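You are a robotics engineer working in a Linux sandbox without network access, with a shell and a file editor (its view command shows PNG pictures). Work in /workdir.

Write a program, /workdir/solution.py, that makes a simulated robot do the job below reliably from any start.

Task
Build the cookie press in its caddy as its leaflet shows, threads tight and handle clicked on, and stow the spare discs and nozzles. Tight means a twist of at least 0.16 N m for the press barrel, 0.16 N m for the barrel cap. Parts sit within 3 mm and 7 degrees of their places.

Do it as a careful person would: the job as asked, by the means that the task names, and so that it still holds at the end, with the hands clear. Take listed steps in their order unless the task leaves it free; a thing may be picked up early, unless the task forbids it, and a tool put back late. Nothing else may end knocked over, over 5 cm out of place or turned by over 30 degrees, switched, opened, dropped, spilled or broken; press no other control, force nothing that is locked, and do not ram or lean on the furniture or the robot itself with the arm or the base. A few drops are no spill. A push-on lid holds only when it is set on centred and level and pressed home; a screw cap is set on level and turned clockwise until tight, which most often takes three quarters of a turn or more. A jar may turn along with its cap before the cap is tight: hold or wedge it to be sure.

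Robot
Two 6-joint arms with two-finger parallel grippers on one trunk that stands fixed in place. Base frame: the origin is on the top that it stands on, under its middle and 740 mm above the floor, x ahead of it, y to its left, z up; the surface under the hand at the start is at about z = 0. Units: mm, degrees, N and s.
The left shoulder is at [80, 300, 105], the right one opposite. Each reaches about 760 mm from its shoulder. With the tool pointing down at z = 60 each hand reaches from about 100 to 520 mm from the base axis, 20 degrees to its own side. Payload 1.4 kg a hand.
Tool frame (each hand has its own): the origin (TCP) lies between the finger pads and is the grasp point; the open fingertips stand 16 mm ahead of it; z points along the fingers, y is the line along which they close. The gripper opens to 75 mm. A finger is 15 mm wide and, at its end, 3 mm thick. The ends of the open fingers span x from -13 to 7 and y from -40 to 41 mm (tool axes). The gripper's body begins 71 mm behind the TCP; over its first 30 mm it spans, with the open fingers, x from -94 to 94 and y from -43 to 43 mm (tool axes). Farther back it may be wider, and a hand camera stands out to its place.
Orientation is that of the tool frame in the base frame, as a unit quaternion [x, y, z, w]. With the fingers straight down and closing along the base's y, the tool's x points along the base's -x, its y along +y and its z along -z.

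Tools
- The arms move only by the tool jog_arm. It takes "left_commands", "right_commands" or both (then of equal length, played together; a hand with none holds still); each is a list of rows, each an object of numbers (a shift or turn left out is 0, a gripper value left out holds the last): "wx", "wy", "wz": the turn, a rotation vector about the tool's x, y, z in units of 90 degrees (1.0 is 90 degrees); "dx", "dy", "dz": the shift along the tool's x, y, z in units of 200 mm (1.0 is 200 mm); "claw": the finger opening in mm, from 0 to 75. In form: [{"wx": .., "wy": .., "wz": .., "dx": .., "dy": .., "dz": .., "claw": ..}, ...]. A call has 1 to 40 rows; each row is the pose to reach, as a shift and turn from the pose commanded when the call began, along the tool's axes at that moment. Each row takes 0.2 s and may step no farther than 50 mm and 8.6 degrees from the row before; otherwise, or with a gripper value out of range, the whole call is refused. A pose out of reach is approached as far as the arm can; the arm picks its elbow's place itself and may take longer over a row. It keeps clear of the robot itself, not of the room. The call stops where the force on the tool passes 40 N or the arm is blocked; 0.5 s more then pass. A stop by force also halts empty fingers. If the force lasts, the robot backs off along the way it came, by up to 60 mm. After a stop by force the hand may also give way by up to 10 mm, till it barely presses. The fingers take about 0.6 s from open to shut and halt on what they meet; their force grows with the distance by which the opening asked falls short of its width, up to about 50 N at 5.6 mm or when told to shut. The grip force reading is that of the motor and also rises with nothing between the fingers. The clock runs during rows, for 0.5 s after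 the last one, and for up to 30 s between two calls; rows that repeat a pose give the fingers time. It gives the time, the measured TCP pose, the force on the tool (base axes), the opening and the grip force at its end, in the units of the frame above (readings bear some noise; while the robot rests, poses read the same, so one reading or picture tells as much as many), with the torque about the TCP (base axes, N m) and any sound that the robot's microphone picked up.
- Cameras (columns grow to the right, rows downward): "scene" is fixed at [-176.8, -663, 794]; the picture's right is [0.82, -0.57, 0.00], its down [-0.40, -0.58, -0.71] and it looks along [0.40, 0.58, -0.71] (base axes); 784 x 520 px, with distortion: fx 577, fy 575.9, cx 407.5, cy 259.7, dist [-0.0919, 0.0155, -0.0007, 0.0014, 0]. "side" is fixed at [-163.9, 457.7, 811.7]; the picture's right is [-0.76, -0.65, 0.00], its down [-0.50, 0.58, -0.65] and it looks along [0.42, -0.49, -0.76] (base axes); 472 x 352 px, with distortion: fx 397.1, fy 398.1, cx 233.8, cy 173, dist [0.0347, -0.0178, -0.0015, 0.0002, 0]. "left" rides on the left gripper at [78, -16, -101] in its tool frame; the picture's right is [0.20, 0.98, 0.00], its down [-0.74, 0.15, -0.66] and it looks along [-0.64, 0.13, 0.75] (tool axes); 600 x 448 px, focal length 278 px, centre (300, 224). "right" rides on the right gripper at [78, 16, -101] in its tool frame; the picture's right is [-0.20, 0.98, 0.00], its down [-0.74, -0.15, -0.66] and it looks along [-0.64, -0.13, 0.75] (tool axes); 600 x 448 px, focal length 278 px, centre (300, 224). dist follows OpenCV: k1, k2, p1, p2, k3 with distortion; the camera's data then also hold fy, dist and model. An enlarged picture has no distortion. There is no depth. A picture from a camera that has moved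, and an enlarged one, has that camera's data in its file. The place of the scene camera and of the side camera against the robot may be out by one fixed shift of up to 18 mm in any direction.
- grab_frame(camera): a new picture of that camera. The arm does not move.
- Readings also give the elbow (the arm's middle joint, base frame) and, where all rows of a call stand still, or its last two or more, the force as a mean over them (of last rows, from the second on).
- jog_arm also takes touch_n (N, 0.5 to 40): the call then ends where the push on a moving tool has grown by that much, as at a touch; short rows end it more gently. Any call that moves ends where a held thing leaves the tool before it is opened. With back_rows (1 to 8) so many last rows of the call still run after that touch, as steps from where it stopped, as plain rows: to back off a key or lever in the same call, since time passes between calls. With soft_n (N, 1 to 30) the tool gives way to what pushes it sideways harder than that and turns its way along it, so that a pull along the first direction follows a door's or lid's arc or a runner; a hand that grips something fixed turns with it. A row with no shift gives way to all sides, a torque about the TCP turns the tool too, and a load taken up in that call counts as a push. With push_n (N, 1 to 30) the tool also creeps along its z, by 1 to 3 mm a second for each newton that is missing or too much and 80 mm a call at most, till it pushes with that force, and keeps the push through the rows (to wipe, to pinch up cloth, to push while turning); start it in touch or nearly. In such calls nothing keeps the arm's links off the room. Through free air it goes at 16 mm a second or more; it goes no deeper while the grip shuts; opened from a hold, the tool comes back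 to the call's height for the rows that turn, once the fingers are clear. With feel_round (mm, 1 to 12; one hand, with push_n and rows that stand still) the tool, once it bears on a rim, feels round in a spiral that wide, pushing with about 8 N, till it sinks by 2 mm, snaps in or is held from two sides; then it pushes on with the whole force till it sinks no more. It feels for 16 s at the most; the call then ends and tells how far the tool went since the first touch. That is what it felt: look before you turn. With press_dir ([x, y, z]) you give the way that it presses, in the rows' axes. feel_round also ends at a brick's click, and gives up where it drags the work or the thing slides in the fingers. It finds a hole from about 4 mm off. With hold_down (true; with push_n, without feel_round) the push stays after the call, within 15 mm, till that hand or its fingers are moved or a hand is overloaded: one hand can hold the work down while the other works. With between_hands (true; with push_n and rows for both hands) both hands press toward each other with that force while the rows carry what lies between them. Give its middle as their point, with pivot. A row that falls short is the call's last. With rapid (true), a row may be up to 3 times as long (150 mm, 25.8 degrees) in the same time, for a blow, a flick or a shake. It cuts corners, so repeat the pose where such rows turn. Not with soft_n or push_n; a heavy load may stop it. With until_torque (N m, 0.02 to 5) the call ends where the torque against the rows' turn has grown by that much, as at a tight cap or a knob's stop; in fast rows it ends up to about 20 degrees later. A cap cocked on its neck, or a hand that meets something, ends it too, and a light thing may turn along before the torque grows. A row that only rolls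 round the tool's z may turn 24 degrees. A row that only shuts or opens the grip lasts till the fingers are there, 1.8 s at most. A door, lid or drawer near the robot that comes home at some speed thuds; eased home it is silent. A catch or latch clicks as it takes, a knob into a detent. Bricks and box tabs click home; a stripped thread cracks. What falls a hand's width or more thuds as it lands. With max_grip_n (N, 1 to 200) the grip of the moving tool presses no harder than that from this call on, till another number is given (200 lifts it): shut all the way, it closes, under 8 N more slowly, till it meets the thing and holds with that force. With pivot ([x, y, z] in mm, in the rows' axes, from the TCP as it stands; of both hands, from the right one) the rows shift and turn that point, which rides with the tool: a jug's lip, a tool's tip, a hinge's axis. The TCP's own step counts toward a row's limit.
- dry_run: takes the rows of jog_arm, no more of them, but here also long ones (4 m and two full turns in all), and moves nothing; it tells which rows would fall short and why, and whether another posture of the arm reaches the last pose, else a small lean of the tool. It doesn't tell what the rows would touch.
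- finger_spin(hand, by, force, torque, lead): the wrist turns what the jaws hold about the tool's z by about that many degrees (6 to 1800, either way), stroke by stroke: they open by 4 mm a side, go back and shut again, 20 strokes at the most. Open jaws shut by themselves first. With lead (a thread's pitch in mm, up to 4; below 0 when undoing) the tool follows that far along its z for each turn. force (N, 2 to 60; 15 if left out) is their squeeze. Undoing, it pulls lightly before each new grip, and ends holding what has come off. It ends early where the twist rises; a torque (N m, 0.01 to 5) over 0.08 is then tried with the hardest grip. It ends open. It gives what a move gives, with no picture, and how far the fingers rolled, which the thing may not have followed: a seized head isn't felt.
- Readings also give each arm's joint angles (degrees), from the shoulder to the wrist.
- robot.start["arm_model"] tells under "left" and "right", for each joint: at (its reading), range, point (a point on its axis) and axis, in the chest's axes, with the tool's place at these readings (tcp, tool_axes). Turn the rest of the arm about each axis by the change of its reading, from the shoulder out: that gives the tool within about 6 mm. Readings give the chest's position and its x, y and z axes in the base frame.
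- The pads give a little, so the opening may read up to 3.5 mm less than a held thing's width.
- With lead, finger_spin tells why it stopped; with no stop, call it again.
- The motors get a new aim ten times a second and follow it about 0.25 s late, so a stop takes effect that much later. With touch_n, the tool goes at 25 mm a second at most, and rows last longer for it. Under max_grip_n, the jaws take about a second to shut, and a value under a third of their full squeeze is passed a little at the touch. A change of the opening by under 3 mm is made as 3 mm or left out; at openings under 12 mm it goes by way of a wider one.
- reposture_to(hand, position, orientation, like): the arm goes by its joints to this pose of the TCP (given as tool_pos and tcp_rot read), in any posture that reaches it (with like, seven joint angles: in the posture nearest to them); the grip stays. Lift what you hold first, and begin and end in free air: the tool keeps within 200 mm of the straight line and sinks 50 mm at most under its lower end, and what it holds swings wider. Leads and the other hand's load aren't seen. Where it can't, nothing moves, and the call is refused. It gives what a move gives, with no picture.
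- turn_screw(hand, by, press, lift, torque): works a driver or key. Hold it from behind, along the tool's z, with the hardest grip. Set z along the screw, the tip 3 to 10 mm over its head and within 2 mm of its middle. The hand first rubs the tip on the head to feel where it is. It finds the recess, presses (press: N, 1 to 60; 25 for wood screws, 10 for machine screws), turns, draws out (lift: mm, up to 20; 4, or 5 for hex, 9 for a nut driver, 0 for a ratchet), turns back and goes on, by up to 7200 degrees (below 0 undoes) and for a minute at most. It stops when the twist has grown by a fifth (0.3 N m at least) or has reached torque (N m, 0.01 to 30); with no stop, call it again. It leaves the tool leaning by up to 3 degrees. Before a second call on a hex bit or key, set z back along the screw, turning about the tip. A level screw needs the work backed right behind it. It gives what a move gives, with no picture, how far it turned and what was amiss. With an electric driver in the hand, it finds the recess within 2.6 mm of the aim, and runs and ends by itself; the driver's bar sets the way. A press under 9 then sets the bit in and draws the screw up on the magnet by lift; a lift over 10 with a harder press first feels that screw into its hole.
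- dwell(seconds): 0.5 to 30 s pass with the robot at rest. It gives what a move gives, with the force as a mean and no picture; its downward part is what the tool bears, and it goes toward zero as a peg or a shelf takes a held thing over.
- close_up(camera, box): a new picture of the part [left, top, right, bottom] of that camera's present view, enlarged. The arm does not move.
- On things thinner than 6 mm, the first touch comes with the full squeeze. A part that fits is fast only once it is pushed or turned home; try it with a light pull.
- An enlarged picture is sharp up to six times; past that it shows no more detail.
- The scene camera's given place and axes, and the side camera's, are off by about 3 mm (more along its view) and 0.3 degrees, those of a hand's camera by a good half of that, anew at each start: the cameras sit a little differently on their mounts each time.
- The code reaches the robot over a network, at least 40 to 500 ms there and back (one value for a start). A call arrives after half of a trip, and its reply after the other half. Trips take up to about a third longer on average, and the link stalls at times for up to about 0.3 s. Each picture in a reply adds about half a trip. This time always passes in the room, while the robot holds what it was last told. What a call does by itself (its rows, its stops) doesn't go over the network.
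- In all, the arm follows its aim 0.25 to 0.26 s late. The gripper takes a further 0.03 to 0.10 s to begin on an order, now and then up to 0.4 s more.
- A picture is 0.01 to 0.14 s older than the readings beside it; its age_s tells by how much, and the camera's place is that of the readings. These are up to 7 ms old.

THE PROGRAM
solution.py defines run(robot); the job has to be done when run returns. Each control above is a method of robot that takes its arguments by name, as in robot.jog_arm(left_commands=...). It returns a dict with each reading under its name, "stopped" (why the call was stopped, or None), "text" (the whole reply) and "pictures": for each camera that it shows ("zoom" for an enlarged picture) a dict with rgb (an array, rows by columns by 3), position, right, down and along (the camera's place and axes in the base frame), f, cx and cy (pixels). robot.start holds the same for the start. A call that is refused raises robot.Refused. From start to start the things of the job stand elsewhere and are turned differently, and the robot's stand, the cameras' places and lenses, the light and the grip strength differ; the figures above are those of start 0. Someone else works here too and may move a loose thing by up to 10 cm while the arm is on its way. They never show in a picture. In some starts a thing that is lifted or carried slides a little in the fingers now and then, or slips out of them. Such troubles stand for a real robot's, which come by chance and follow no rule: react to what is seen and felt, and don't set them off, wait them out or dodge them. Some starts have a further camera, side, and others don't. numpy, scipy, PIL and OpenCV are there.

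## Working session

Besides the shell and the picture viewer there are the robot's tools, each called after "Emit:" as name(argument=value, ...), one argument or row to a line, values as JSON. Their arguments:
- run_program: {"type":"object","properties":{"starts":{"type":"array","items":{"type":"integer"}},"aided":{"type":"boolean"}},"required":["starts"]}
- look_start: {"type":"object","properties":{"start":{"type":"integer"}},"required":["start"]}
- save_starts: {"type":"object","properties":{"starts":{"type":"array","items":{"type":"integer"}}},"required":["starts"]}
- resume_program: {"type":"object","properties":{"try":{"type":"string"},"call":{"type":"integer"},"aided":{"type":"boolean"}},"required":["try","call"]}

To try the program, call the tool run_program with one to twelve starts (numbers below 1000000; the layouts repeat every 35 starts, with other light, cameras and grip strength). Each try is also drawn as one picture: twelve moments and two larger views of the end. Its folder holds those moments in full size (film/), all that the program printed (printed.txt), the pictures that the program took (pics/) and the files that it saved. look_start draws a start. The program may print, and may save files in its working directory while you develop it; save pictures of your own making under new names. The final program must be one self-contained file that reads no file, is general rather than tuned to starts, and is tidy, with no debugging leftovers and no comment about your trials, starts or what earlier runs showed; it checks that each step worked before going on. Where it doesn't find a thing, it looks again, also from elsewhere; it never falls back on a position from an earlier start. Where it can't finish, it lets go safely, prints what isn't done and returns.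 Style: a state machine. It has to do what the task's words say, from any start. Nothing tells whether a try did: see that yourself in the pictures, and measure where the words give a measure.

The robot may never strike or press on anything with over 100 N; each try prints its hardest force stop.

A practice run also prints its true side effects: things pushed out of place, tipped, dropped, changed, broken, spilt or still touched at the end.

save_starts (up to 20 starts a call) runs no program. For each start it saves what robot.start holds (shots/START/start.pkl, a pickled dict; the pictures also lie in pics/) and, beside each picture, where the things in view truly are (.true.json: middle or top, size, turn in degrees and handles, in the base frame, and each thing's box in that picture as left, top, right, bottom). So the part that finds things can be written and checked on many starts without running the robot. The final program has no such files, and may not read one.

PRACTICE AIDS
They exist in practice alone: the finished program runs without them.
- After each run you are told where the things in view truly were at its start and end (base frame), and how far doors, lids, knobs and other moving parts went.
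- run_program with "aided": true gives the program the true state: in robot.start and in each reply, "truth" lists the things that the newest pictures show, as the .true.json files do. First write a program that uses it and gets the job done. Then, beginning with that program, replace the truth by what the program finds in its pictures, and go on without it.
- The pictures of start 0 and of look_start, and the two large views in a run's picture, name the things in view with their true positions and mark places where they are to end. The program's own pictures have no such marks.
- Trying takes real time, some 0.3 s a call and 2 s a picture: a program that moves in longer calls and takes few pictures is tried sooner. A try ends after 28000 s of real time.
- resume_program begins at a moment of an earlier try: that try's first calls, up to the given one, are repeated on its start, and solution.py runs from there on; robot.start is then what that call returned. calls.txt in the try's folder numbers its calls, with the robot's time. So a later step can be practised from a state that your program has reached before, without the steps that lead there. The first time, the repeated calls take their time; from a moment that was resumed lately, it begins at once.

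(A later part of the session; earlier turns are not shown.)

```bash
cd /workdir; cat src/e_world.py src/f_plan.py
```

```text
# ---------------------------------------------------------------- things, grips and room to move

Kind = namedtuple('Kind', 'shape skin least_match sure_match grips spins rests')
Grip = namedtuple('Grip', 'pose width lean cost')

PAD = 10.0
FLIP = turn(X, 180)
ANY_SPIN = np.arange(0, 360, 5.0)
LEANS = (0, 10, 20, 30, 40, 50, 60, 70, -15, -30, -45, -60)
LYING_LEANS = (90, 110, -90)


def side_grips(width, floors, cost=0.0, leans=LEANS):
    """Grips across a thing's axis, leaning off it, whose fingertips stay above one of the floors."""
    grips = []
    for rank, floor in enumerate(floors):
        for lean in leans:
            height = floor + (16 - PAD) * np.cos(np.radians(lean)) + 7 * abs(np.sin(np.radians(lean)))
            grips.append(Grip(shift(z=height) @ turn(Y, 180 - lean) @ shift(z=-PAD), width, lean,
                              cost + 6 * rank + 0.25 * min(abs(lean), 60) + 0.3 * np.clip(max(-lean, lean - 40), 0, 30)))
    return grips


def make_kind(shape, matches, grips=(), spins=ANY_SPIN, rests=(np.eye(4),)):
    """matches tells how well the edges must fit where the thing is expected, and how well anywhere else."""
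    skin = [polygon(radius, z, 10) for _, _, middle, _, _, half, radius in shape.blocks
            for z in np.linspace(middle - half, middle + half, 2 + int(half / 8))]
    return Kind(shape, np.vstack(skin), *matches, list(grips), spins, rests)


def disc_kind(paint):
    by_faces = Grip(turn(X, 90) @ shift(z=-18), 4.0, 90, 0.0)
    return make_kind(disc_shape(paint), (0.4 if paint == 'red' else 0.3, 0.52), [by_faces] + side_grips(40, [-0.4], 30),
                     rests=[shift(z=2)])


KINDS = {
    'caddy': make_kind(caddy_shape(), (0.38, 0.6), spins=[0]),
    'drainer': make_kind(drainer_shape(), (0.34, 0.57), spins=[0]),
    'nozzle': make_kind(nozzle_shape(), (0.5, 0.6), side_grips(22, [3.5])),
    'ring': make_kind(ring_shape(), (0.35, 0.48),
                      [grip._replace(pose=turn(Z, 30) @ grip.pose) for grip in side_grips(52, [11.5])],
                      np.arange(0, 360, 60.0)),
    'barrel': make_kind(barrel_shape(), (0.55, 0.62), side_grips(43, [65, 85, 45]) + side_grips(43, [50], leans=LYING_LEANS),
                        rests=[np.eye(4), shift(z=27.5) @ turn(Y, 93)]),
    'plunger': make_kind(plunger_shape(), (0.45, 0.64), side_grips(10, [132, 100, 60])),
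    'cap': make_kind(cap_shape(), (0.42, 0.56), side_grips(53, [4])),
    'handle': make_kind(handle_shape(), (0.36, 0.52), side_grips(36, [13])),
    **{paint: disc_kind(paint) for paint in ('red', *SLOTS)},
}


class Thing:
    """A part of the job. It stands on the table, rides on another thing, is in a hand or is missing."""

    def __init__(self, name):
        self.name, self.kind, self.shape = name, KINDS[name], KINDS[name].shape
        self.base = self.local = self.last_seen = self.last_place = None
        self.stray, self.setbacks = False, 0

    @property
    def pose(self):
        if isinstance(self.base, Arm):
            return self.base.tool() @ self.local
        return self.local if self.base is None else self.base.pose @ self.local

    @property
    def middle(self):
        return carry(self.pose, [self.shape.middle])[0]

    @property
    def root(self):
        return self.base if isinstance(self.base, Thing) else self

    @property
    def known(self):
        return self.root.local is not None

    @property
    def standing(self):
        return self.known and not isinstance(self.base, Arm)

    def shown_by(self, fit, expected):
        """Whether a fit is good enough to be this thing; the farther from its expected pose, the better it must be."""
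        distance = length((fit.pose - expected)[:3, 3])
        return fit.match > self.kind.least_match + np.clip(0.015 * (distance - 4), 0, 0.12)

    def unspun(self, pose, like):
        """The pose without any turn about the thing's own axis that can't be seen."""
        return pose @ turn(Z, heading((invert(pose) @ like)[:3, X])) if len(self.kind.spins) > 6 else pose

    def put(self, local, base=None):
        self.base, self.local, self.stray = base, local, False

    def lose(self):
        """The thing has gone astray: it is somewhere near, and has to be looked for."""
        if self.known:
            self.last_seen, self.last_place = self.middle, (self.local, self.base) if self.standing else None
            self.base, self.local, self.stray = None, None, True


def box_corners(shape, pose, margin=0.0):
    return carry(pose, grid(*zip(shape.low - margin, shape.high + margin)))


def behind_backdrop(points):
    """Whether points lie behind the slanted plane along which leaflets lean at the back of the table."""
    return points[..., X] > 505 + 0.5 * points[..., Z]


class Furniture:
    """Whatever stands about besides the job's things, as distances in a grid of cells."""

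    CELL = 10.0
    CORNER = np.array([-400.0, -1100.0, 0.0])
    CELLS = (125, 220, 70)

    def __init__(self):
        places = self.CORNER + self.CELL * np.moveaxis(np.indices(self.CELLS), 0, -1)
        x, y, z = np.moveaxis(places, -1, 0)
        self.fixed = (np.hypot(x + 0.31 * np.maximum(z - 60, 0), y) < np.where(z < 90, 50, 32)) | (x > 690)
        self.fixed |= (z < 5) & (np.abs(x - 60) < 35) & (np.abs(np.abs(y) - 300) < 100)
        self.doubtful = ((z < 195) | (behind_backdrop(places) & (z < 295))) & (x > -60) & ~self.fixed
        self.doubtful &= np.hypot(x - 60, np.abs(y) - 300) > 115
        self.places = places[self.doubtful].astype(np.float32)
        self.seen_through = np.zeros(len(self.places), bool)
        self.votes = np.zeros(len(self.places), np.int8)
        self.build([])

    def carve(self, view):
        """Notes the cells through which the view sees the bare table or something that is known."""
        pixels = view.project(self.places)
        shown = view.shows(pixels) & (length(self.places - view.eye) < 650)
        cluttered, known = view.pick(closed(view.strange, 18), pixels), view.pick(view.known, pixels)
        ends = view.eye + (self.places - view.eye) * (view.eye[Z] / np.maximum(view.eye[Z] - self.places[:, Z:], 1))
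        harmless = known | (behind_backdrop(ends) & ~behind_backdrop(self.places))
        self.seen_through |= shown & ~cluttered & ~known
        self.votes += shown * np.where(harmless, 1, -1).astype(np.int8)

    def build(self, known):
        """Keeps what no view has cleared, as far as it could stand on the table beside the known shapes."""
        low = np.flatnonzero(self.places[:, Z] < 15)
        for shape, pose in known:
            self.seen_through[low[shape.distance(carry(invert(pose), self.places[low])) < 32]] = True
        taken = np.zeros(self.CELLS, bool)
        taken[self.doubtful] = ~self.seen_through & (self.votes <= 0)
        for level in range(1, 31):
            below = taken[..., level - 1]
            taken[..., level] &= ndimage.binary_dilation(below, np.ones((3, 3))) if level % 2 else below
        taken[..., 0] = False
        taken[..., 8:22] |= taken[..., 6:20]
        self.field = (ndimage.distance_transform_edt(~(taken | self.fixed)) * self.CELL).astype(np.float32)

    def doubts(self):
        """A sample of the places that count as taken only because no view has cleared them."""
        return self.CORNER + 2 * self.CELL * np.argwhere((self.doubtful & (self.field == 0))[::2, ::2, ::2])

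    def distance(self, points):
        cells = np.moveaxis((points - self.CORNER) / self.CELL, -1, 0)
        return ndimage.map_coordinates(self.field, cells, order=1, mode='nearest')


class NoWay(Setback):
    """No free way was found, and the arm has not moved."""


class World:
    """What is known of the table, and the ways that an arm can take over it while the other one rests or holds a part."""

    JOINT_LEVERS = np.array([5, 5, 4, 3, 3, 1.5])
    WAY_MARGIN = 14.0

    def __init__(self, arms, things):
        self.arms, self.things = arms, things
        self.furniture = Furniture()
        self.daring = 0.0  # how much of the margins is given up, when no other way is found
        self.random = np.random.default_rng(0)

    def named(self, name):
        return [thing for thing in self.things if thing.name == name]

    def riders(self, base):
        return [thing for thing in self.things if thing.base is base]

    def whole(self, base, without=()):
        """One shape for a thing and all that rides on it."""
        shape = Shape()
        shape.include(base.shape, np.eye(4))
        for rider in self.riders(base):
            if rider not in without:
                shape.include(rider.shape, rider.local)
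        return shape

    def shapes(self, without=()):
        return [(thing.shape, thing.pose) for thing in self.things
                if thing.known and thing not in without and thing.root not in without]

    def scene(self, without=()):
        """The shapes that may be in the way of a camera."""
        return self.shapes(without) + [arm.fingers() for arm in self.arms]

    def obstacles(self, without=()):
        """The things that stand about, and the room within which a stray one may be."""
        shapes = [(thing.shape, thing.pose) for thing in self.things if thing.standing and thing not in without]
        for thing in self.things:
            if thing.stray:
                room = Shape()
                room.enclose(grid([-130, 130], [-130, 130], [0, self.whole(thing).high[Z]]))
                room.block(0, room.high[Z], 130)
                shapes.append((room, shift(*thing.last_seen[:2])))
        return shapes

    def ground(self, spots):
        """The height of what a loose thing would rest on at these spots."""
        heights = np.zeros(len(spots))
        for name, top in (('caddy', DECK), ('drainer', 6.0)):
            for tray in self.named(name):
                if tray.known:
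                    heights[(np.abs(carry(invert(tray.pose), spots)) < tray.shape.high)[:, :2].all(1)] = top
        return heights

    def clearance(self, arm, angles, opening, obstacles, load=None):
        """How much room the arm, and the points that it carries, have beyond their margins."""
        load = np.zeros((0, 3)) if load is None else load
        spheres, as_read = (np.concatenate([arm.body(links, opening), carry(links[:, 5], load)], 1)
                            for links in (arm.links(angles), chain(arm.side, angles)))
        link, radius, margin = np.vstack([arm.spheres[:, [0, 4, 5]], np.tile([6, 0, 2], (len(load), 1))]).T
        trunk, hand, moving = link <= 1, link >= 4, link >= 2
        own = length(as_read[:, hand, None] - as_read[:, None, trunk]) - radius[hand, None] - radius[trunk] + self.daring
        foot = np.maximum(np.abs(as_read[:, link == 5] - [60, arm.side * 300, 0]) - FOOT_BOX, 0)
        foot = length(foot) - radius[link == 5] + 0.7 * self.daring
        gaps = [np.maximum(own - 14, (own - 7) / 3), np.maximum(foot - 14, (foot - 5) / 4)]
        spheres, size = spheres[:, moving], (radius + margin)[moving]
        gaps += [spheres[..., 2] - size, self.furniture.distance(spheres) - size - 8 + self.daring]
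        for other in self.arms:
            if other is not arm:
                big = other.spheres[:, 4] > 10
                theirs = other.body(other.links(other.angles if other.load else REST), 75)[big]
                gaps.append(length(spheres[:, size > 9, None] - theirs) - size[size > 9, None] - other.spheres[big, 4] - 35)
        room = np.min([gap.reshape(len(angles), -1).min(1) for gap in gaps], 0)
        for shape, pose in obstacles:
            local = carry(invert(pose), spheres)
            rows, columns = np.nonzero(((local > shape.low - size[:, None] - 30)
                                        & (local < shape.high + size[:, None] + 30)).all(-1))
            np.minimum.at(room, rows, shape.distance(local[rows, columns]) - size[columns])
        return np.minimum(room, 30)

    def route(self, arm, start, goal, opening):
        """Corners of a free way between two sets of joint angles, or None."""
        obstacles = self.obstacles() + [(other.load.shape, other.load.pose) for other in self.arms
                                        if other.load and other is not arm]
        load = carry(arm.load.local, arm.load.kind.skin) if arm.load else None
        ends = np.array([start, goal])
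        room_at_ends = self.clearance(arm, ends, opening, obstacles, load)

        def free(angles):
            from_ends = length((angles[:, None] - ends) * self.JOINT_LEVERS)
            need = np.minimum((room_at_ends - 1.5 + 0.15 * from_ends).min(1), self.WAY_MARGIN)
            return (self.clearance(arm, angles, opening, obstacles, load) >= need) & (joint_room(angles) >= 0)

        raised = grid([0], [-6, -14, -25, -40], [0, -10], [0], [0], [0])
        nodes = [*(ends[:, None] + raised).reshape(-1, 6), *(np.r_[end[0], REST[1:]] for end in ends)]
        scatter = self.random.normal([0, -14, -5, 0, 0, 0], [15, 14, 14, 10, 12, 25], (160, 6))
        scatter *= self.random.choice([0.4, 1, 1, 1.6], (160, 1))
        nodes = np.vstack([nodes, np.repeat(ends, 80, 0) + scatter])
        nodes = np.vstack([ends, nodes[free(nodes)]])
        spans = length((nodes[:, None] - nodes) * self.JOINT_LEVERS)
        costs, checked = spans + 40, set()
        for _ in range(250):
            before = dijkstra(costs, indices=1, return_predecessors=True)[1]
            way = [0]
            while way[-1] > 1 or len(way) == 1:
                way.append(before[way[-1]])
            if way[-1] < 0:
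                return None
            for a, b in zip(way, way[1:]):
                if (a, b) not in checked and not free(np.linspace(nodes[a], nodes[b], 2 + int(spans[a, b] / 10))).all():
                    costs[a, b] = costs[b, a] = np.inf
                    break
                checked |= {(a, b), (b, a)}
            else:
                return nodes[way[1:]]
        return None

    def travel(self, arm, goal, opening=None):
        for other in self.arms:
            if other is not arm and not other.load and np.abs(other.angles - REST).max() > 5 and goal is not REST:
                self.travel(other, REST)
        if not arm.in_step:
            arm.get_in_step()
        for stops in ([goal], [REST, goal], [goal]):
            legs = [self.route(arm, start, end, max(opening or 0, arm.opening)) for start, end in zip([arm.angles, *stops], stops)]
            if all(leg is not None for leg in legs):
                return arm.follow(np.vstack(legs), opening)
        arm.troubles.append(goal)
        raise NoWay(f'the {arm.name} arm has no free way')


# ---------------------------------------------------------------- planning a transfer

Stance = namedtuple('Stance', 'cost place rise')
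Transfer = namedtuple('Transfer', 'cost arm grip source target final')


def wide_opening(grip):
    return min(max(grip.width + 24, 40 if grip.width > 5 else 26), 75)


def loose_opening(grip):
    return grip.width + 11


def raised(pose, rise):
    return shift(z=rise) @ pose


def swung(pose, centre, angle):
    """The pose, turned about the vertical through a point."""
    return shift(*centre) @ turn(Z, angle) @ shift(*-centre) @ pose


def likenesses(thing, pose):
    """The poses in which the thing looks and sits the same."""
    poses = pose @ turn(Z, thing.kind.spins)
    return np.concatenate([poses, poses @ FLIP]) if thing.kind.shape.low[Z] < 0 else poses


def stances(world, arm, thing, pose, grips, opening, lift):
    """For each numbered grip the best way to hold the thing at that pose, coming and going straight down and up."""
    places = likenesses(thing, pose)
    obstacles = world.obstacles([thing]) + [(thing.shape, pose)]
    top = carry(pose, thing.kind.skin)[:, Z].max()
    found = {}
    for number, grip in grips.items():
        tools = places @ grip.pose
        rises = np.maximum(top + 16 - carry(tools, [[-6.5, 0, 16], [7, 0, 16]])[..., Z].min(1), lift)
        angles = arm.solve(raised(tools[:, None], rises[:, None] * [0, 0.3, 0.65, 1]))
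        room = joint_room(angles).min(1)
        slant = angle_between(tools[:, :3, Z], np.array([0, 0, -1]))
        able = np.flatnonzero((room > 2) & (slant < 75) & (np.ptp(angles, axis=1).max(1) < 70))
        if not len(able):
            continue
        able = able[::1 + len(able) // 17]
        gap = world.clearance(arm, angles[able].reshape(-1, 6), opening(grip), obstacles).reshape(-1, 4)
        cost = (4 * np.maximum(7 - room[able], 0) + 5 * np.maximum(3 - gap[:, 0], 0) + 0.5 * np.maximum(12 - gap[:, 3], 0)
                + 0.15 * slant[able] + np.abs(angles[able, 0] - [0, 10, 0, 0, 90, 0]) @ [0.03, 0.12, 0, 0, 0.1, 0.04])
        for trouble in arm.troubles:
            cost += 30 * np.exp(-(length(angles[able] - trouble).min(1) / 20) ** 2)
        cost[gap.min(1) < 0] = np.inf
        if np.isfinite(cost.min()):
            best = able[cost.argmin()]
            found[number] = Stance(cost.min(), places[best], rises[best])
    return found


def swing_range(world, arm, thing, tool, centre, opening):
    """How far the hand can swing either way about the vertical through the centre."""
    turns = np.arange(-100, 101, 5)
    angles = arm.solve(swung(tool, centre, turns))
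    free = joint_room(angles) > 4
    free[free] = world.clearance(arm, angles[free], opening, world.obstacles([thing])) > 0 if free.any() else []
    return turns[(turns < 0) & ~free].max(initial=-105) + 5, turns[(turns > 0) & ~free].min(initial=105) - 5


def free_spots(world, thing, near):
    """Open places on the table, those on the way between the near points first."""
    others = world.obstacles([thing])
    ys = [pose[Y, 3] for _, pose in world.obstacles()]
    spots = grid(np.arange(130, 480, 35.0), np.arange(min(ys) - 40, max(ys) + 40, 35.0), [8.0])
    gap = np.min([world.furniture.distance(spots + [0, 0, 25]) - 25]
                 + [shape.distance(carry(invert(pose), spots)) for shape, pose in others], 0) - thing.shape.high[X]
    reach = np.min([np.abs(length(spots[:, :2] - [60, arm.side * 300]) - 300) for arm in world.arms], 0)
    cost = sum(length(spots - point) for point in near) + 5 * np.maximum(80 - gap, 0) + reach
    return spots[gap > 30][np.argsort(cost[gap > 30])]


def stops_for(world, thing, goal):
    """Poses on the table where the thing could be set down on its way: upright first, then lying too."""
    spots = free_spots(world, thing, [thing.middle, goal[:3, 3]])
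    upright, *lying = thing.kind.rests
    for spot in spots[:12]:
        yield shift(*spot[:2]) @ upright
    for number, spot in enumerate(spots[:90:2]):
        for rest in [upright] + lying:
            pose = turn(Z, 137.0 * number) @ rest
            pose = shift(*spot[:2] - carry(pose, [thing.shape.middle])[0, :2]) @ pose
            skin = carry(pose, thing.kind.skin)
            if all(shape.distance(carry(invert(at), skin)).min() > 25 for shape, at in world.obstacles([thing])):
                yield pose


def plan_transfer(world, thing, step, goal, held=None):
    """The next move of the thing: to its goal, or to a stop where it can be taken anew.

    For a thing in a hand, held is the grip that the hand has on it.
    """
    grips = dict(enumerate(thing.kind.grips + ([held] if held else [])))

    def holds(pose, some, opening, rise):
        return {(arm, number): stance for arm in world.arms
                for number, stance in stances(world, arm, thing, pose, some, opening, rise).items()}

    if held:
        sources = {(thing.base, len(grips) - 1): Stance(0.0, thing.pose, 0.0)}
    else:
        sources = holds(thing.pose, grips, wide_opening, max(step.lift, 40) if thing.root.name == 'caddy' else 40)
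    fitting = {number: grip for number, grip in grips.items() if step.leans[0] <= grip.lean <= step.leans[1]}
    onward = {}
    for (arm, number), stance in holds(goal, fitting, loose_opening, step.lift).items():
        grip = grips[number]
        cost = stance.cost + grip.cost + step.awkwardness(world, arm, thing, stance.place @ grip.pose, grip)
        if np.isfinite(cost):
            onward[arm, number] = cost, stance, True
    stops, poses, best, patience = [], stops_for(world, thing, goal), None, 8
    while sources and onward and patience:
        for stop in stops + stops:
            rest = min([stance.cost + onward[hold][0] for hold, stance in stop.items()
                        if hold in onward and grips[hold[1]] is not held], default=np.inf)
            for hold, stance in stop.items():
                cost = stance.cost + grips[hold[1]].cost + 50 + rest
                if cost < onward.get(hold, [np.inf])[0]:
                    onward[hold] = cost, stance, False
        best = min((Transfer(stance.cost + onward[hold][0], hold[0], grips[hold[1]], stance, *onward[hold][1:])
                    for hold, stance in sources.items() if hold in onward), key=lambda plan: plan.cost, default=None)
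        pose = next(poses, None)
        if pose is None or (best and best.final and best.cost < 90):
            break
        stops.append(holds(pose, grips, wide_opening, 40))
        patience -= best is not None
    return best
```

```bash
cd /workdir; sed -n 1,330p src/h_job.py
```

```text
# ---------------------------------------------------------------- the job

class Step:
    """A part and its seat in the caddy's frame.

    The part first meets its mate mouth mm above the place where it comes to rest, and the
    finish, if there is one, takes it another sink mm down to the seat.
    """

    def __init__(self, name, seat, mouth, leans, finish=None, sink=0.0):
        self.name, self.seat, self.mouth, self.leans, self.finish, self.sink = name, seat, mouth, leans, finish, sink
        self.stowing = name == 'nozzle' or name in SLOTS
        self.play = 1.5 if finish == 'drop' else 2.8
        self.lift = sink + mouth + 20
        self.part, self.setbacks, self.misses, self.turned = None, 0, 0, 0.0
        self.loose = self.sought = False

    def needs_witness(self):
        """Whether the hand's own camera won't do: the part is too long for it, or has missed before."""
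        return self.mouth > 100 or self.misses > 0

    def awkwardness(self, world, arm, thing, tool, grip):
        """What the finish adds to the cost of holding the part at its seat like that."""
        if self.finish == 'screw':
            low, high = swing_range(world, arm, thing, tool, (tool @ invert(grip.pose))[:3, 3], loose_opening(grip))
            return 1500 / (high - low) if high - low >= 35 else np.inf
        if self.finish == 'press':
            return 3 * max(16 + arm.solve(tool)[3] - JOINT_HIGH[3], 0)
        return 0.0


class Swing:
    """The arc on which a hand screws a part on, and how many strokes running have met the torque."""

    def __init__(self, tool, centre, low, high):
        self.tool, self.centre, self.low, self.high, self.stops = tool, centre, low, high, 0

    def angle(self, tool):
        return twist_between(self.tool, tool)[5]

    def path(self, start, end, pace, rise):
        angles = np.linspace(start, end, 2 + int(abs(end - start) / pace))[1:]
        return swung(raised(self.tool, rise), self.centre, angles)


def leaflet_steps():
    return [
        *(Step(paint, shift(*at, 34) @ turn(X, 90), 14, (90, 90)) for paint, at in SLOTS.items()),
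        *(Step('nozzle', shift(*at, DECK), 14, (-30, 50)) for at in PEGS),
        Step('ring', shift(z=DECK), 9, (-30, 50)),
        Step('red', shift(z=41), 3, (-30, 40), 'drop'),
        Step('barrel', shift(z=33), 4, (-15, 30), 'screw', 5.5),
        Step('plunger', shift(z=43), 115, (0, 60)),
        Step('cap', shift(z=146), 51, (0, 50), 'screw', 6.0),
        Step('handle', shift(z=191.3), 11, (0, 50), 'press', 1.2),
    ]


class Job:
    """The state machine: each state is a method that returns the next state, or None at the end."""

    SETBACKS_PER_STEP = 12
    MOST_STATES = 900
    TIGHT_TORQUE = 0.35

    def __init__(self, robot):
        self.robot = robot
        self.arms = [Arm(robot, 'left', 1), Arm(robot, 'right', -1)]
        names = ['caddy', 'drainer', 'cap', 'ring', 'handle', 'barrel', 'plunger', *['nozzle'] * 4, *DRAINER_PLACES]
        self.world = World(self.arms, [Thing(name) for name in names])
        self.caddy, drainer = self.world.things[:2]
        for paint, place in DRAINER_PLACES.items():
            self.world.named(paint)[0].put(place, drainer)
        self.survey, self.calibration = Survey(self.world), Calibration(self.arms, self.caddy)
        self.steps = leaflet_steps()
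        self.step, self.arm = self.steps[0], self.arms[0]
        self.thing = self.plan = self.place = self.site = self.tool = self.swing = None
        self.resume = self.wake

    def run(self, state):
        for _ in range(self.MOST_STATES):
            trace('state', self, state)
            try:
                state = state()
            except (Setback, self.robot.Refused, ValueError, IndexError) as trouble:
                print(f'Setback: {trouble}')
                trace('trouble', trouble)
                self.step.setbacks += 1
                if isinstance(trouble, NoWay):
                    self.world.daring = min(self.world.daring + 3, 12)
                state = self.recover if self.step.setbacks < 1.5 * self.SETBACKS_PER_STEP else None
            if state is None:
                break
        for last_act in (self.lay_down, self.park):
            try:
                last_act()
            except (Setback, self.robot.Refused) as trouble:
                print(f'Setback: {trouble}')

    # ---- getting to know the table

    def wake(self):
        for arm in self.arms:
            arm.get_in_step()
            lifted = np.r_[arm.aim[0], max(arm.aim[1] - 32, REST[1]), arm.aim[2:]]
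            arm.follow([lifted, np.r_[arm.aim[0], REST[1:]], REST])
        self.resume = self.find_caddy
        return self.find_caddy

    def find_caddy(self):
        ahead = self.survey.nearness([[290, y] for y in range(-300, 1, 50)], 300)
        self.survey.search([self.caddy], ahead, 8, UNCALIBRATED)
        self.survey.views = []
        if not self.caddy.known:
            raise Setback('the caddy is not to be seen')
        self.calibration.forget_caddy()
        return self.calibrate

    def calibrate(self):
        """Learns each arm's errors by looking at the caddy from several postures."""
        caddy = self.caddy
        for arm in sorted(self.arms, key=lambda arm: -arm.side * caddy.middle[Y]):
            good = 0
            for _ in range(8):
                deck = carry(caddy.pose, grid(np.linspace(-140, 140, 6), [-45, 45], [DECK]))
                if good == 5 or not self.survey.lookouts[arm].face(deck):
                    break
                reach, turns = (50, range(-8, 9, 2)) if good < 2 else (15, (0,))
                view = arm.look(box_corners(caddy.shape, caddy.pose, reach))
                fit = relocate(caddy.shape, caddy.pose, view, [arm.fingers()], reach, turns, UNCALIBRATED)
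                trace('calibrate', caddy, view, caddy.shape, fit)
                good += fit.match > 0.5 and self.calibration.update(arm, view, fit)
            if good < 2 and arm.side * caddy.middle[Y] > -200:
                caddy.put(None)
                raise Setback('the caddy is not where it was seen')
        self.resume = self.take_stock
        return self.take_stock

    def take_stock(self):
        things = self.world.things
        around = np.exp(-((Survey.PLACES[:, Y] - self.caddy.middle[Y]) / 560) ** 4)
        self.survey.search([thing for thing in things if thing.local is None], around, 14)
        self.survey.chart([thing.middle for thing in things if thing.known], 5)
        self.resume = self.choose
        return self.choose

    def seek(self):
        """Looks for what is missing, first where it was last seen."""
        missing = [thing for thing in self.world.things if thing.local is None]
        last = [thing.last_seen for thing in missing if thing.last_seen is not None]
        needed = [self.caddy] + [thing.root for thing in self.world.named(self.step.name)]
        if last:
            self.survey.search(missing, self.survey.nearness(last, 130), 4)
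        if not all(thing.known for thing in needed):
            self.survey.search(missing, self.survey.nearness([thing.middle for thing in self.world.things
                                                              if thing.known] + last, 300), 8)
        if not all(thing.known for thing in needed):
            self.step.setbacks += 2
        for thing in missing:
            if thing.local is None:
                thing.put(*thing.last_place or [None])
        self.survey.chart()
        return self.choose

    # ---- taking a part

    def choose(self):
        """Picks the next step of the leaflet and plans the next move of its part."""
        if self.arm.load:
            return self.replan if self.caddy.known or self.step.setbacks >= self.SETBACKS_PER_STEP else self.seek
        left = [step for step in self.steps if not step.part
                and not (step.stowing and step.setbacks >= self.SETBACKS_PER_STEP)]
        if not left or left[0].setbacks >= self.SETBACKS_PER_STEP:
            return None
        if left[0] is not self.step:
            self.world.daring = 0.0
            for arm in self.arms:
                arm.troubles = []
        self.step = step = left[0]
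        placed = [other.part for other in self.steps]
        things = [thing for thing in self.world.named(step.name) if thing not in placed and thing.known]
        if not things or not self.caddy.known or any(thing.stray for thing in self.world.things):
            return self.seek
        goal = self.caddy.pose @ step.seat
        for self.thing in sorted(things, key=lambda thing: (thing.setbacks // 4, length(thing.pose[:3, 3] - goal[:3, 3]))):
            if self.thing.local is step.seat and not step.loose:
                return self.check
            self.plan = plan_transfer(self.world, self.thing, step, goal)
            if self.plan:
                self.arm = self.plan.arm
                return self.approach
        return self.review

    def review(self):
        """No way was found: looks anew at the part and at what stands round it."""
        thing = self.thing
        arm = max(self.arms, key=lambda arm: arm.side * thing.middle[Y])
        corners = box_corners(thing.shape, thing.pose, 30)
        if not thing.base and self.survey.lookouts[arm].face(corners):
            view = arm.look(corners, 4)
            fit = relocate(thing.shape, thing.pose, view, self.world.scene([thing]), 25, (-6, 0, 6))
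            trace('approach', thing, view, thing.shape, fit)
            if not thing.shown_by(fit, thing.pose):
                thing.lose()
                raise Setback(f'the {thing.name} part is not where it was')
            thing.put(levelled(fit.pose, thing.pose))
        self.survey.chart([thing.middle, (self.caddy.pose @ self.step.seat)[:3, 3]], 3)
        raise NoWay(f'there is no way to take the {thing.name} part to its place')

    def refit(self, base, arm, view, without=()):
        """Where a tray and its load are in the arm's view, or in a wider one; else the tray is given up for lost."""
        shape = self.world.whole(base, without)
        scene = self.world.scene([base]) + [(thing.shape, thing.pose) for thing in without]
        for wider in (False, True):
            view = arm.look(box_corners(shape, base.pose, 10)) if wider else view
            fit = relocate(shape, base.pose, view, scene, 14, (-3, 0, 3), (4, 4, 2, 0.6, 0.6, 1.5))
            trace('refit', base, view, shape, fit)
            if base.shown_by(fit, base.pose):
                base.put(levelled(fit.pose, base.pose))
                return fit.pose
        base.lose()
        raise Setback(f'the {base.name} is not where it was')

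    def approach(self):
        """Hovers over the part and sees where exactly it is."""
        arm, thing, grip, source = self.arm, self.thing, self.plan.grip, self.plan.source
        self.world.travel(arm, arm.solve(raised(source.place @ grip.pose, source.rise)), wide_opening(grip))
        view = arm.look(box_corners(thing.shape, source.place, 40 if thing.base else 22), 4)
        guess = source.place
        if thing.base:
            guess = invert(thing.base.pose) @ guess
            guess = self.refit(thing.base, arm, view) @ guess
            fit = align(thing.shape, guess, [view], self.world.scene([thing]), guess, (1, 1, 0.7, 1, 1, 1))
        else:
            fit = relocate(thing.shape, guess, view, self.world.scene([thing]), 20, (-6, 0, 6))
        trace('approach', thing, view, thing.shape, fit)
        if not thing.shown_by(fit, guess):
            thing.lose()
            raise Setback(f'the {thing.name} part is not where it was')
        self.place = thing.unspun(fit.pose, source.place)
        if not thing.base:
            thing.put(levelled(self.place @ invert(source.place) @ thing.pose, thing.pose))
        moved = twist_between(source.place, self.place)
        if max(length(moved[:3]), length(moved[3:])) > 9:
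            self.step.setbacks += 0.5
            return self.choose
        nearly_home = length((self.place - self.caddy.pose @ self.step.seat)[:3, 3]) < 10
        return self.feel if nearly_home and self.step.finish == 'drop' else self.grasp

    def feel(self):
        """Feels for the top of a disc that lies askew on the ring, as only a sliver of it can be gripped."""
        arm, grip = self.arm, self.plan.grip
        self.tool = self.place @ grip.pose
        arm.set_jaws(0)
        arm.settle(raised(self.tool, 12))
        arm.glide(raised(self.tool, -2), 5)
        trace('down', self, 'felt')
        self.place = raised(self.place, self.height() - 1.6)
        arm.glide(raised(self.tool, 16))
        arm.set_jaws(wide_opening(grip))
        return self.grasp

    def holding(self):
        width = self.plan.grip.width
        return max(width - 5, 0.8) < self.arm.opening < width + 2.5

    def grasp(self):
        arm, thing, grip, rise = self.arm, self.thing, self.plan.grip, self.plan.source.rise
        self.tool = self.place @ grip.pose
        arm.settle(raised(self.tool, 0.8 * rise), within=1.5)
        arm.settle(raised(self.tool, 14))
        arm.settle(self.tool, 7)
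        if length(twist_between(self.tool, arm.tool())[:3]) > 3.5:
            raise Setback(f'the fingers did not get round the {thing.name} part')
        arm.set_jaws(0, 6)
        trace('grasp', self)
        if not self.holding():
            arm.set_jaws(wide_opening(grip))
            if thing.base is self.caddy and not self.step.loose:
                thing.put(self.step.seat, self.caddy)
            elif self.step.setbacks > 1:
                thing.lose()
            raise Setback(f'the {thing.name} part was not gripped')
        if self.step.loose and thing.local is self.step.seat:
            self.site = self.place
            return self.fasten
        planned = invert(grip.pose)
        thing.put(nudge(planned, twist_between(planned, invert(arm.tool()) @ self.place) * [1, 0, 1, 0, 1, 0]), arm)
        arm.load = thing
        arm.glide(raised(self.tool, rise), 15)
        return self.bring

    # ---- bringing it to its place

    def replan(self):
        """Plans anew for the grip that the hand now has."""
        thing, step = self.thing, self.step
        if step.setbacks >= self.SETBACKS_PER_STEP:
            return self.abandon
        plan = plan_transfer(self.world, thing, step, self.caddy.pose @ step.seat, self.held())
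        if plan is None:
            return self.abandon
        self.plan = plan
        return self.bring

    def abandon(self):
        """Chooses any free place on the table for the part in the hand."""
        thing, held = self.thing, self.held()
        for drop in (0, 5, 12, 25):
            for pose in stops_for(self.world, thing, thing.pose):
                for stance in stances(self.world, self.arm, thing, raised(pose, drop), {0: held}, loose_opening, 40).values():
                    self.plan = self.plan._replace(grip=held, target=stance, final=False)
                    return self.bring
        raise Setback(f'there is no place to put the {thing.name} part down')

    def has_slid(self):
        slid = twist_between(self.plan.grip.pose, invert(self.thing.local))
        return max(length(slid[:3]), length(slid[3:])) > 7

    def held(self):
        """The grip that the hand has on its part."""
        grip = self.plan.grip
        if not self.has_slid():
            return grip._replace(cost=0.0)
        pose = invert(self.thing.local)
        return grip._replace(pose=pose, lean=np.degrees(np.arctan2(-pose[Z, X], -pose[Z, Z])) if grip.width > 5 else grip.lean)

    def see_grip(self, views, leeway=(2.5, 0.7, 2.5, 0.7, 2.5, 0.7)):
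        """Measures how the part sits between the fingers; tells whether the views showed that."""
        thing, tool, scene = self.thing, self.arm.tool(), self.world.scene([self.thing])
```

```bash
cd /workdir; sed -n 330,620p src/h_job.py
```

```text
        thing, tool, scene = self.thing, self.arm.tool(), self.world.scene([self.thing])
        fit = align(thing.shape, thing.pose, views, scene, thing.pose, leeway, tool[:3, :3])
        trace('in hand', thing, views[-1], thing.shape, fit, scene=scene)
        if fit.match < 0.62:
            slid = slid_fit(thing.shape, thing.pose, tool @ shift(z=PAD), views, scene, leeway)
            trace('slid', thing, views[0], thing.shape, slid, scene=scene)
            fit = slid if slid.match > max(fit.match + 0.12, thing.kind.sure_match) else fit
        if fit.match > max(thing.kind.least_match, 0.35):
            thing.put(invert(tool) @ thing.unspun(fit.pose, thing.pose), self.arm)
        return fit.match > thing.kind.least_match

    def bring(self):
        """Carries the part over its place and looks at both."""
        arm, thing, plan, step = self.arm, self.thing, self.plan, self.step
        self.world.travel(arm, arm.solve(raised(plan.target.place @ plan.grip.pose, plan.target.rise)))
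        if not self.holding():
            raise Setback(f'the {thing.name} part has left the hand')
        corners = box_corners(thing.shape, thing.pose, 12)
        if plan.final:
            self.site, self.place = self.caddy.pose, invert(self.caddy.pose) @ plan.target.place
            if step.needs_witness():
                return self.witness
            view = arm.look(np.vstack([corners, self.around_seat()]))
            self.site = self.refit(self.caddy, arm, view)
            if not self.see_grip([view]):
                return self.witness
        else:
            self.see_grip([arm.look(corners)])
        return self.replan if self.has_slid() else self.insert if plan.final else self.set_down

    def witness(self):
        """The other hand looks from two sides at how the part hangs over its mate."""
        helper = next(arm for arm in self.arms if arm is not self.arm)
        mouth = raised(self.site @ self.step.seat, self.step.sink + self.step.mouth)[:3, 3]
        points, views = mouth + grid([-40, 40], [-40, 40], [-35, 55]), []
        for _ in range(2):
            if self.survey.lookouts[helper].face(points, [self.site[:3, Z]] + [view.eye - mouth for view in views]):
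                views.append(helper.look(points))
                views[-1].move(self.site @ invert(self.refit(self.caddy, helper, views[-1])))
                self.caddy.put(self.site)
        self.world.travel(helper, REST)
        seen = bool(views) and self.see_grip(views, (4, 4, 3, 1.5, 2.5, 1.5))
        if not seen and self.step.misses > 1 and self.step.name not in DRAINER_PLACES:
            return self.abandon
        return self.replan if self.has_slid() else self.insert

    def around_seat(self):
        """Points round the part's seat, down to the deck, for a camera to take in."""
        seat = self.step.seat[:3, 3]
        return carry(self.caddy.pose, grid(seat[X] + np.array([-55, 55]), seat[Y] + np.array([-55, 55]),
                                           [DECK, min(seat[Z] + self.step.mouth, 158)]))

    def height(self):
        return self.arm.tool()[Z, 3] - self.tool[Z, 3]

    def lower(self, height):
        """Lowers the part in stages to that height over its place; tells whether it got there untouched."""
        start = self.height()
        for aim in np.linspace(start, height, 2 + int(abs(start - height) / 16))[1:]:
            self.arm.glide(raised(self.tool, aim), 8)
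            if self.height() > aim + 7:
                return False
        self.arm.settle(raised(self.tool, height), within=1.5)
        return True

    def set_down(self):
        self.tool = self.plan.target.place @ invert(self.thing.local)
        if self.lower(12):
            self.arm.glide(raised(self.tool, -4), 5)
        self.let_go(self.plan.target.place, None)
        return self.choose

    def let_go(self, local, base):
        arm = self.arm
        arm.glide(raised(self.tool, max(self.height(), 0) - 1.5))
        arm.set_jaws(loose_opening(self.plan.grip))
        arm.load = None
        self.thing.put(local, base)
        arm.glide(raised(self.tool, self.plan.target.rise), 15)

    def insert(self):
        arm, thing, step = self.arm, self.thing, self.step
        mouth, step.turned, step.sought, arm.sounds = step.sink + step.mouth, 0.0, False, ''
        self.tool = self.site @ self.place @ invert(thing.local)
        if not self.lower(mouth + 8):
            return self.miss
        if not step.needs_witness():
            self.site = self.refit(self.caddy, arm, arm.look(self.around_seat()))
        aside = 1.3 * np.sqrt(max(step.misses - 1, 0)) * turn(Z, 137.5 * step.misses)[:3, X]
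        self.tool = shift(*aside) @ self.site @ self.place @ invert(thing.local)
        arm.settle(raised(self.tool, mouth + 3), 5)
        for aim in [*np.arange(mouth - 10, step.sink, -13), step.sink - 5]:
            limit = max(aim + 6, step.sink + 4) + 5 * (step.finish == 'drop')
            arm.glide(raised(self.tool, aim), 5 if aim > mouth - 12 else 8)
            trace('down', self, aim)
            for push, radius in ((10, 3.5), (3.5, 5)):
                if self.height() > limit:
                    self.jiggle(aim, push, radius)
            if self.height() > limit:
                return self.miss
        if step.finish == 'drop':
            arm.settle(raised(self.tool, self.height() + 1.5), 5, within=0.5)
        return self.fasten if step.sink else self.release

    def jiggle(self, aim, push, radius):
        """Stirs a part that has caught on its mate's rim, and makes up for how far the soft joints let it drift."""
        arm, caught = self.arm, self.height()
        arm.stir(raised(self.tool, max(aim - 3, caught - push)), radius)
        arm.glide(raised(self.tool, max(aim - 3, caught - 10)))
        trace('down', self, 'stirred')
        if self.height() > caught - 2:
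            arm.goal = arm.solve(shift(*(arm.tool() - self.tool)[:2, 3]) @ arm.tool(arm.goal))

    def miss(self):
        """The part has stopped short. It may have slid in the fingers and be home; else it is lifted off again."""
        arm, thing, step = self.arm, self.thing, self.step
        arm.glide(raised(self.tool, self.height() - 2))
        if step.finish == 'screw':
            self.see_grip([arm.look(box_corners(thing.shape, thing.pose, 30))])
            off = twist_between(self.site @ self.place, thing.pose)
            if self.has_slid() and length(off[:2]) < 4 and off[Z] < step.sink + 4 and length(off[3:5]) < 4:
                self.tool = raised(arm.tool(), -step.sink)
                return self.fasten
        step.misses += 1
        arm.glide(raised(self.tool, max(self.plan.target.rise, self.height() + 15)), 10)
        raise Setback(f'the {thing.name} part did not go in')

    def fasten(self):
        """From here on the part counts as sitting on its mate, and is not lifted any more."""
        self.arm.load, self.step.loose = None, True
        self.thing.put(self.step.seat, self.caddy)
        return self.press if self.step.finish == 'press' else self.start_screwing

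    def start_screwing(self):
        arm = self.arm
        self.swing = Swing(self.tool, self.site[:3, 3], *swing_range(self.world, arm, self.thing, self.tool, self.site[:3, 3],
                                                                     loose_opening(self.plan.grip)))
        arm.send([arm.solve(raised(self.tool, self.thread_left() - 7))] * 2)
        return self.stroke

    def thread_left(self):
        """About how far the part still has to sink."""
        return self.step.sink * max(1 - self.step.turned / 750, 0)

    def stroke(self):
        """Turns the part clockwise, as far as the wrist goes or until the torque is met."""
        arm, step, swing = self.arm, self.step, self.swing
        start = swing.angle(arm.tool())
        path = swing.path(start, swing.low, 2 if swing.stops else 4, self.thread_left() - 7)
        ran = arm.send(arm.within_limits(arm.solve(path)), until_torque=self.TIGHT_TORQUE)
        turned = start - swing.angle(arm.tool())
        trace('stroke', self, start, start - turned, step.turned)
        if not ran and 'torque' not in str(arm.reading['stopped']):
            raise Setback(f'the {step.name} could not be turned')
        swing.stops = 0 if ran else 1 if turned > 12 else swing.stops + 1
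        step.turned += turned
        if step.turned > 2000:
            step.setbacks = self.SETBACKS_PER_STEP
            raise Setback(f'the {step.name} does not get tight')
        return self.swing_back

    def swing_back(self):
        """Lets go and swings back for a new grip. The thread is tight once a fresh stroke met the torque at once."""
        arm, swing, tight = self.arm, self.swing, self.swing.stops > 1
        if not arm.in_step:
            arm.get_in_step()
        start = swing.angle(arm.tool())
        arm.goal = arm.aim
        arm.glide(swing.path(start, start, 1, self.thread_left())[-1])
        arm.set_jaws(loose_opening(self.plan.grip))
        path = arm.solve(swing.path(start, 0 if tight else swing.high, 6, self.thread_left()))
        if not arm.send(arm.within_limits([*path, path[-1]])):
            raise Setback(f'the hand met something as it swung round the {self.step.name}')
        arm.goal = arm.aim
        if tight:
            self.step.loose = False
            arm.glide(raised(self.tool, self.plan.target.rise), 15)
            return self.check
        arm.set_jaws(0, 6)
        if not self.holding():
            raise Setback(f'the {self.step.name} was not gripped again')
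        return self.stroke

    def press(self):
        """Pushes the handle down, harder and harder, until it clicks."""
        arm, step = self.arm, self.step
        touching = arm.solve(raised(self.tool, self.height() - 1))
        for force in range(6, 34, 3):
            if 'snap' in arm.sounds or not arm.send([arm.within_limits(touching + arm.lead_for([0, 0, -force]))] * 4):
                break
            trace('down', self, force)
        step.loose = 'snap' not in arm.sounds
        if not arm.in_step:
            arm.get_in_step()
        arm.follow([touching])
        self.let_go(step.seat, self.caddy)
        if step.loose:
            raise Setback('the handle did not click')
        return self.check

    def release(self):
        self.let_go(self.step.seat, self.caddy)
        return self.check

    def check(self):
        """Looks whether the part sits where it should, from elsewhere too while there is doubt."""
        arm, thing, step, astray = self.arm, self.thing, self.step, None
        lookout = self.survey.lookouts[arm]
        for look in range(3):
            corners = box_corners(thing.shape, thing.pose, 5)
            points = np.vstack([self.around_seat(), corners])
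            if (look or not lookout.faces(points, thing.pose[:3, Z])) and not lookout.face(points, [thing.pose[:3, Z]]):
                break
            view = arm.look(points)
            site = self.refit(self.caddy, arm, view, [thing])
            view.move(self.caddy.pose @ invert(site))
            seat, scene = thing.pose, self.world.scene([thing])
            fit = align(thing.shape, seat, [view], scene, seat, (2, 2, 3, 3, 3, 3))
            if fit.match < 0.6:
                perched = relocate(thing.shape, raised(seat, 1.5), view, scene, 10, leeway=(4, 4, 1, 3, 3, 3))
                fit = perched if perched.match > fit.match + 0.05 else fit
            trace('check', thing, view, thing.shape, fit, seat=seat)
            if thing.shown_by(fit, seat):
                off = length(np.cross((fit.pose - seat)[:3, 3], unit(seat[:3, 3] - view.eye)))
                if off < step.play and angle_between(fit.pose[:3, Z], seat[:3, Z]) < 2 * step.play:
                    step.part = thing
                    return self.choose
                astray = invert(self.caddy.pose) @ fit.pose
        if astray is not None:
            thing.put(astray, self.caddy)
        elif step.sought:
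            print(f'The {thing.name} part went in by feel and lies nowhere else, but is hard to see.')
            step.part = thing
            return self.choose
        else:
            thing.lose()
            step.sought = True
        raise Setback(f'the {thing.name} part is not in its place')

    # ---- trouble and the end

    def recover(self):
        """Notes whether the hand still holds its part, and gets it clear."""
        for arm in self.arms:
            if not arm.in_step:
                arm.get_in_step()
        arm = self.arm
        arm.troubles = arm.troubles[-8:] + [arm.angles]
        if self.thing:
            self.thing.setbacks += 1
        if arm.load and not self.holding():
            arm.load.lose()
            arm.load = None
        if self.plan and not arm.load and 0.8 < arm.opening < loose_opening(self.plan.grip) - 3:
            arm.set_jaws(loose_opening(self.plan.grip))
        tool = arm.tool()
        for rise in (50, 30, 15):
            if tool[Z, 3] < 200 and joint_room(arm.solve(raised(tool, rise))) > 1:
                arm.goal = arm.aim
                arm.glide(raised(tool, rise))
                break
        return self.resume

    def lay_down(self):
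        """Lowers a part that is still in the hand until it touches, and lets go of it."""
        arm, thing = self.arm, self.arm.load
        if thing:
            arm.get_in_step()
            tool, drop = arm.tool(), carry(thing.pose, thing.kind.skin)[:, Z].min()
            path = arm.solve(raised(tool, -np.arange(0, max(drop, 0) + 5, 5)))
            arm.send(path[joint_room(path) > 0], touch_n=6)
            arm.get_in_step()
            arm.set_jaws(loose_opening(self.plan.grip))
            thing.put(thing.pose)
            arm.load = None
            arm.glide(tool)

    def park(self):
        for arm in self.arms:
            self.world.travel(arm, REST)

    def report(self):
        undone = [step.name for step in self.steps if not step.part]
        print('Not done: ' + ', '.join(undone) if undone else 'The press is built and the spare parts are stowed.')


def run(robot):
    job = Job(robot)
    job.run(job.wake)
    job.report()
```

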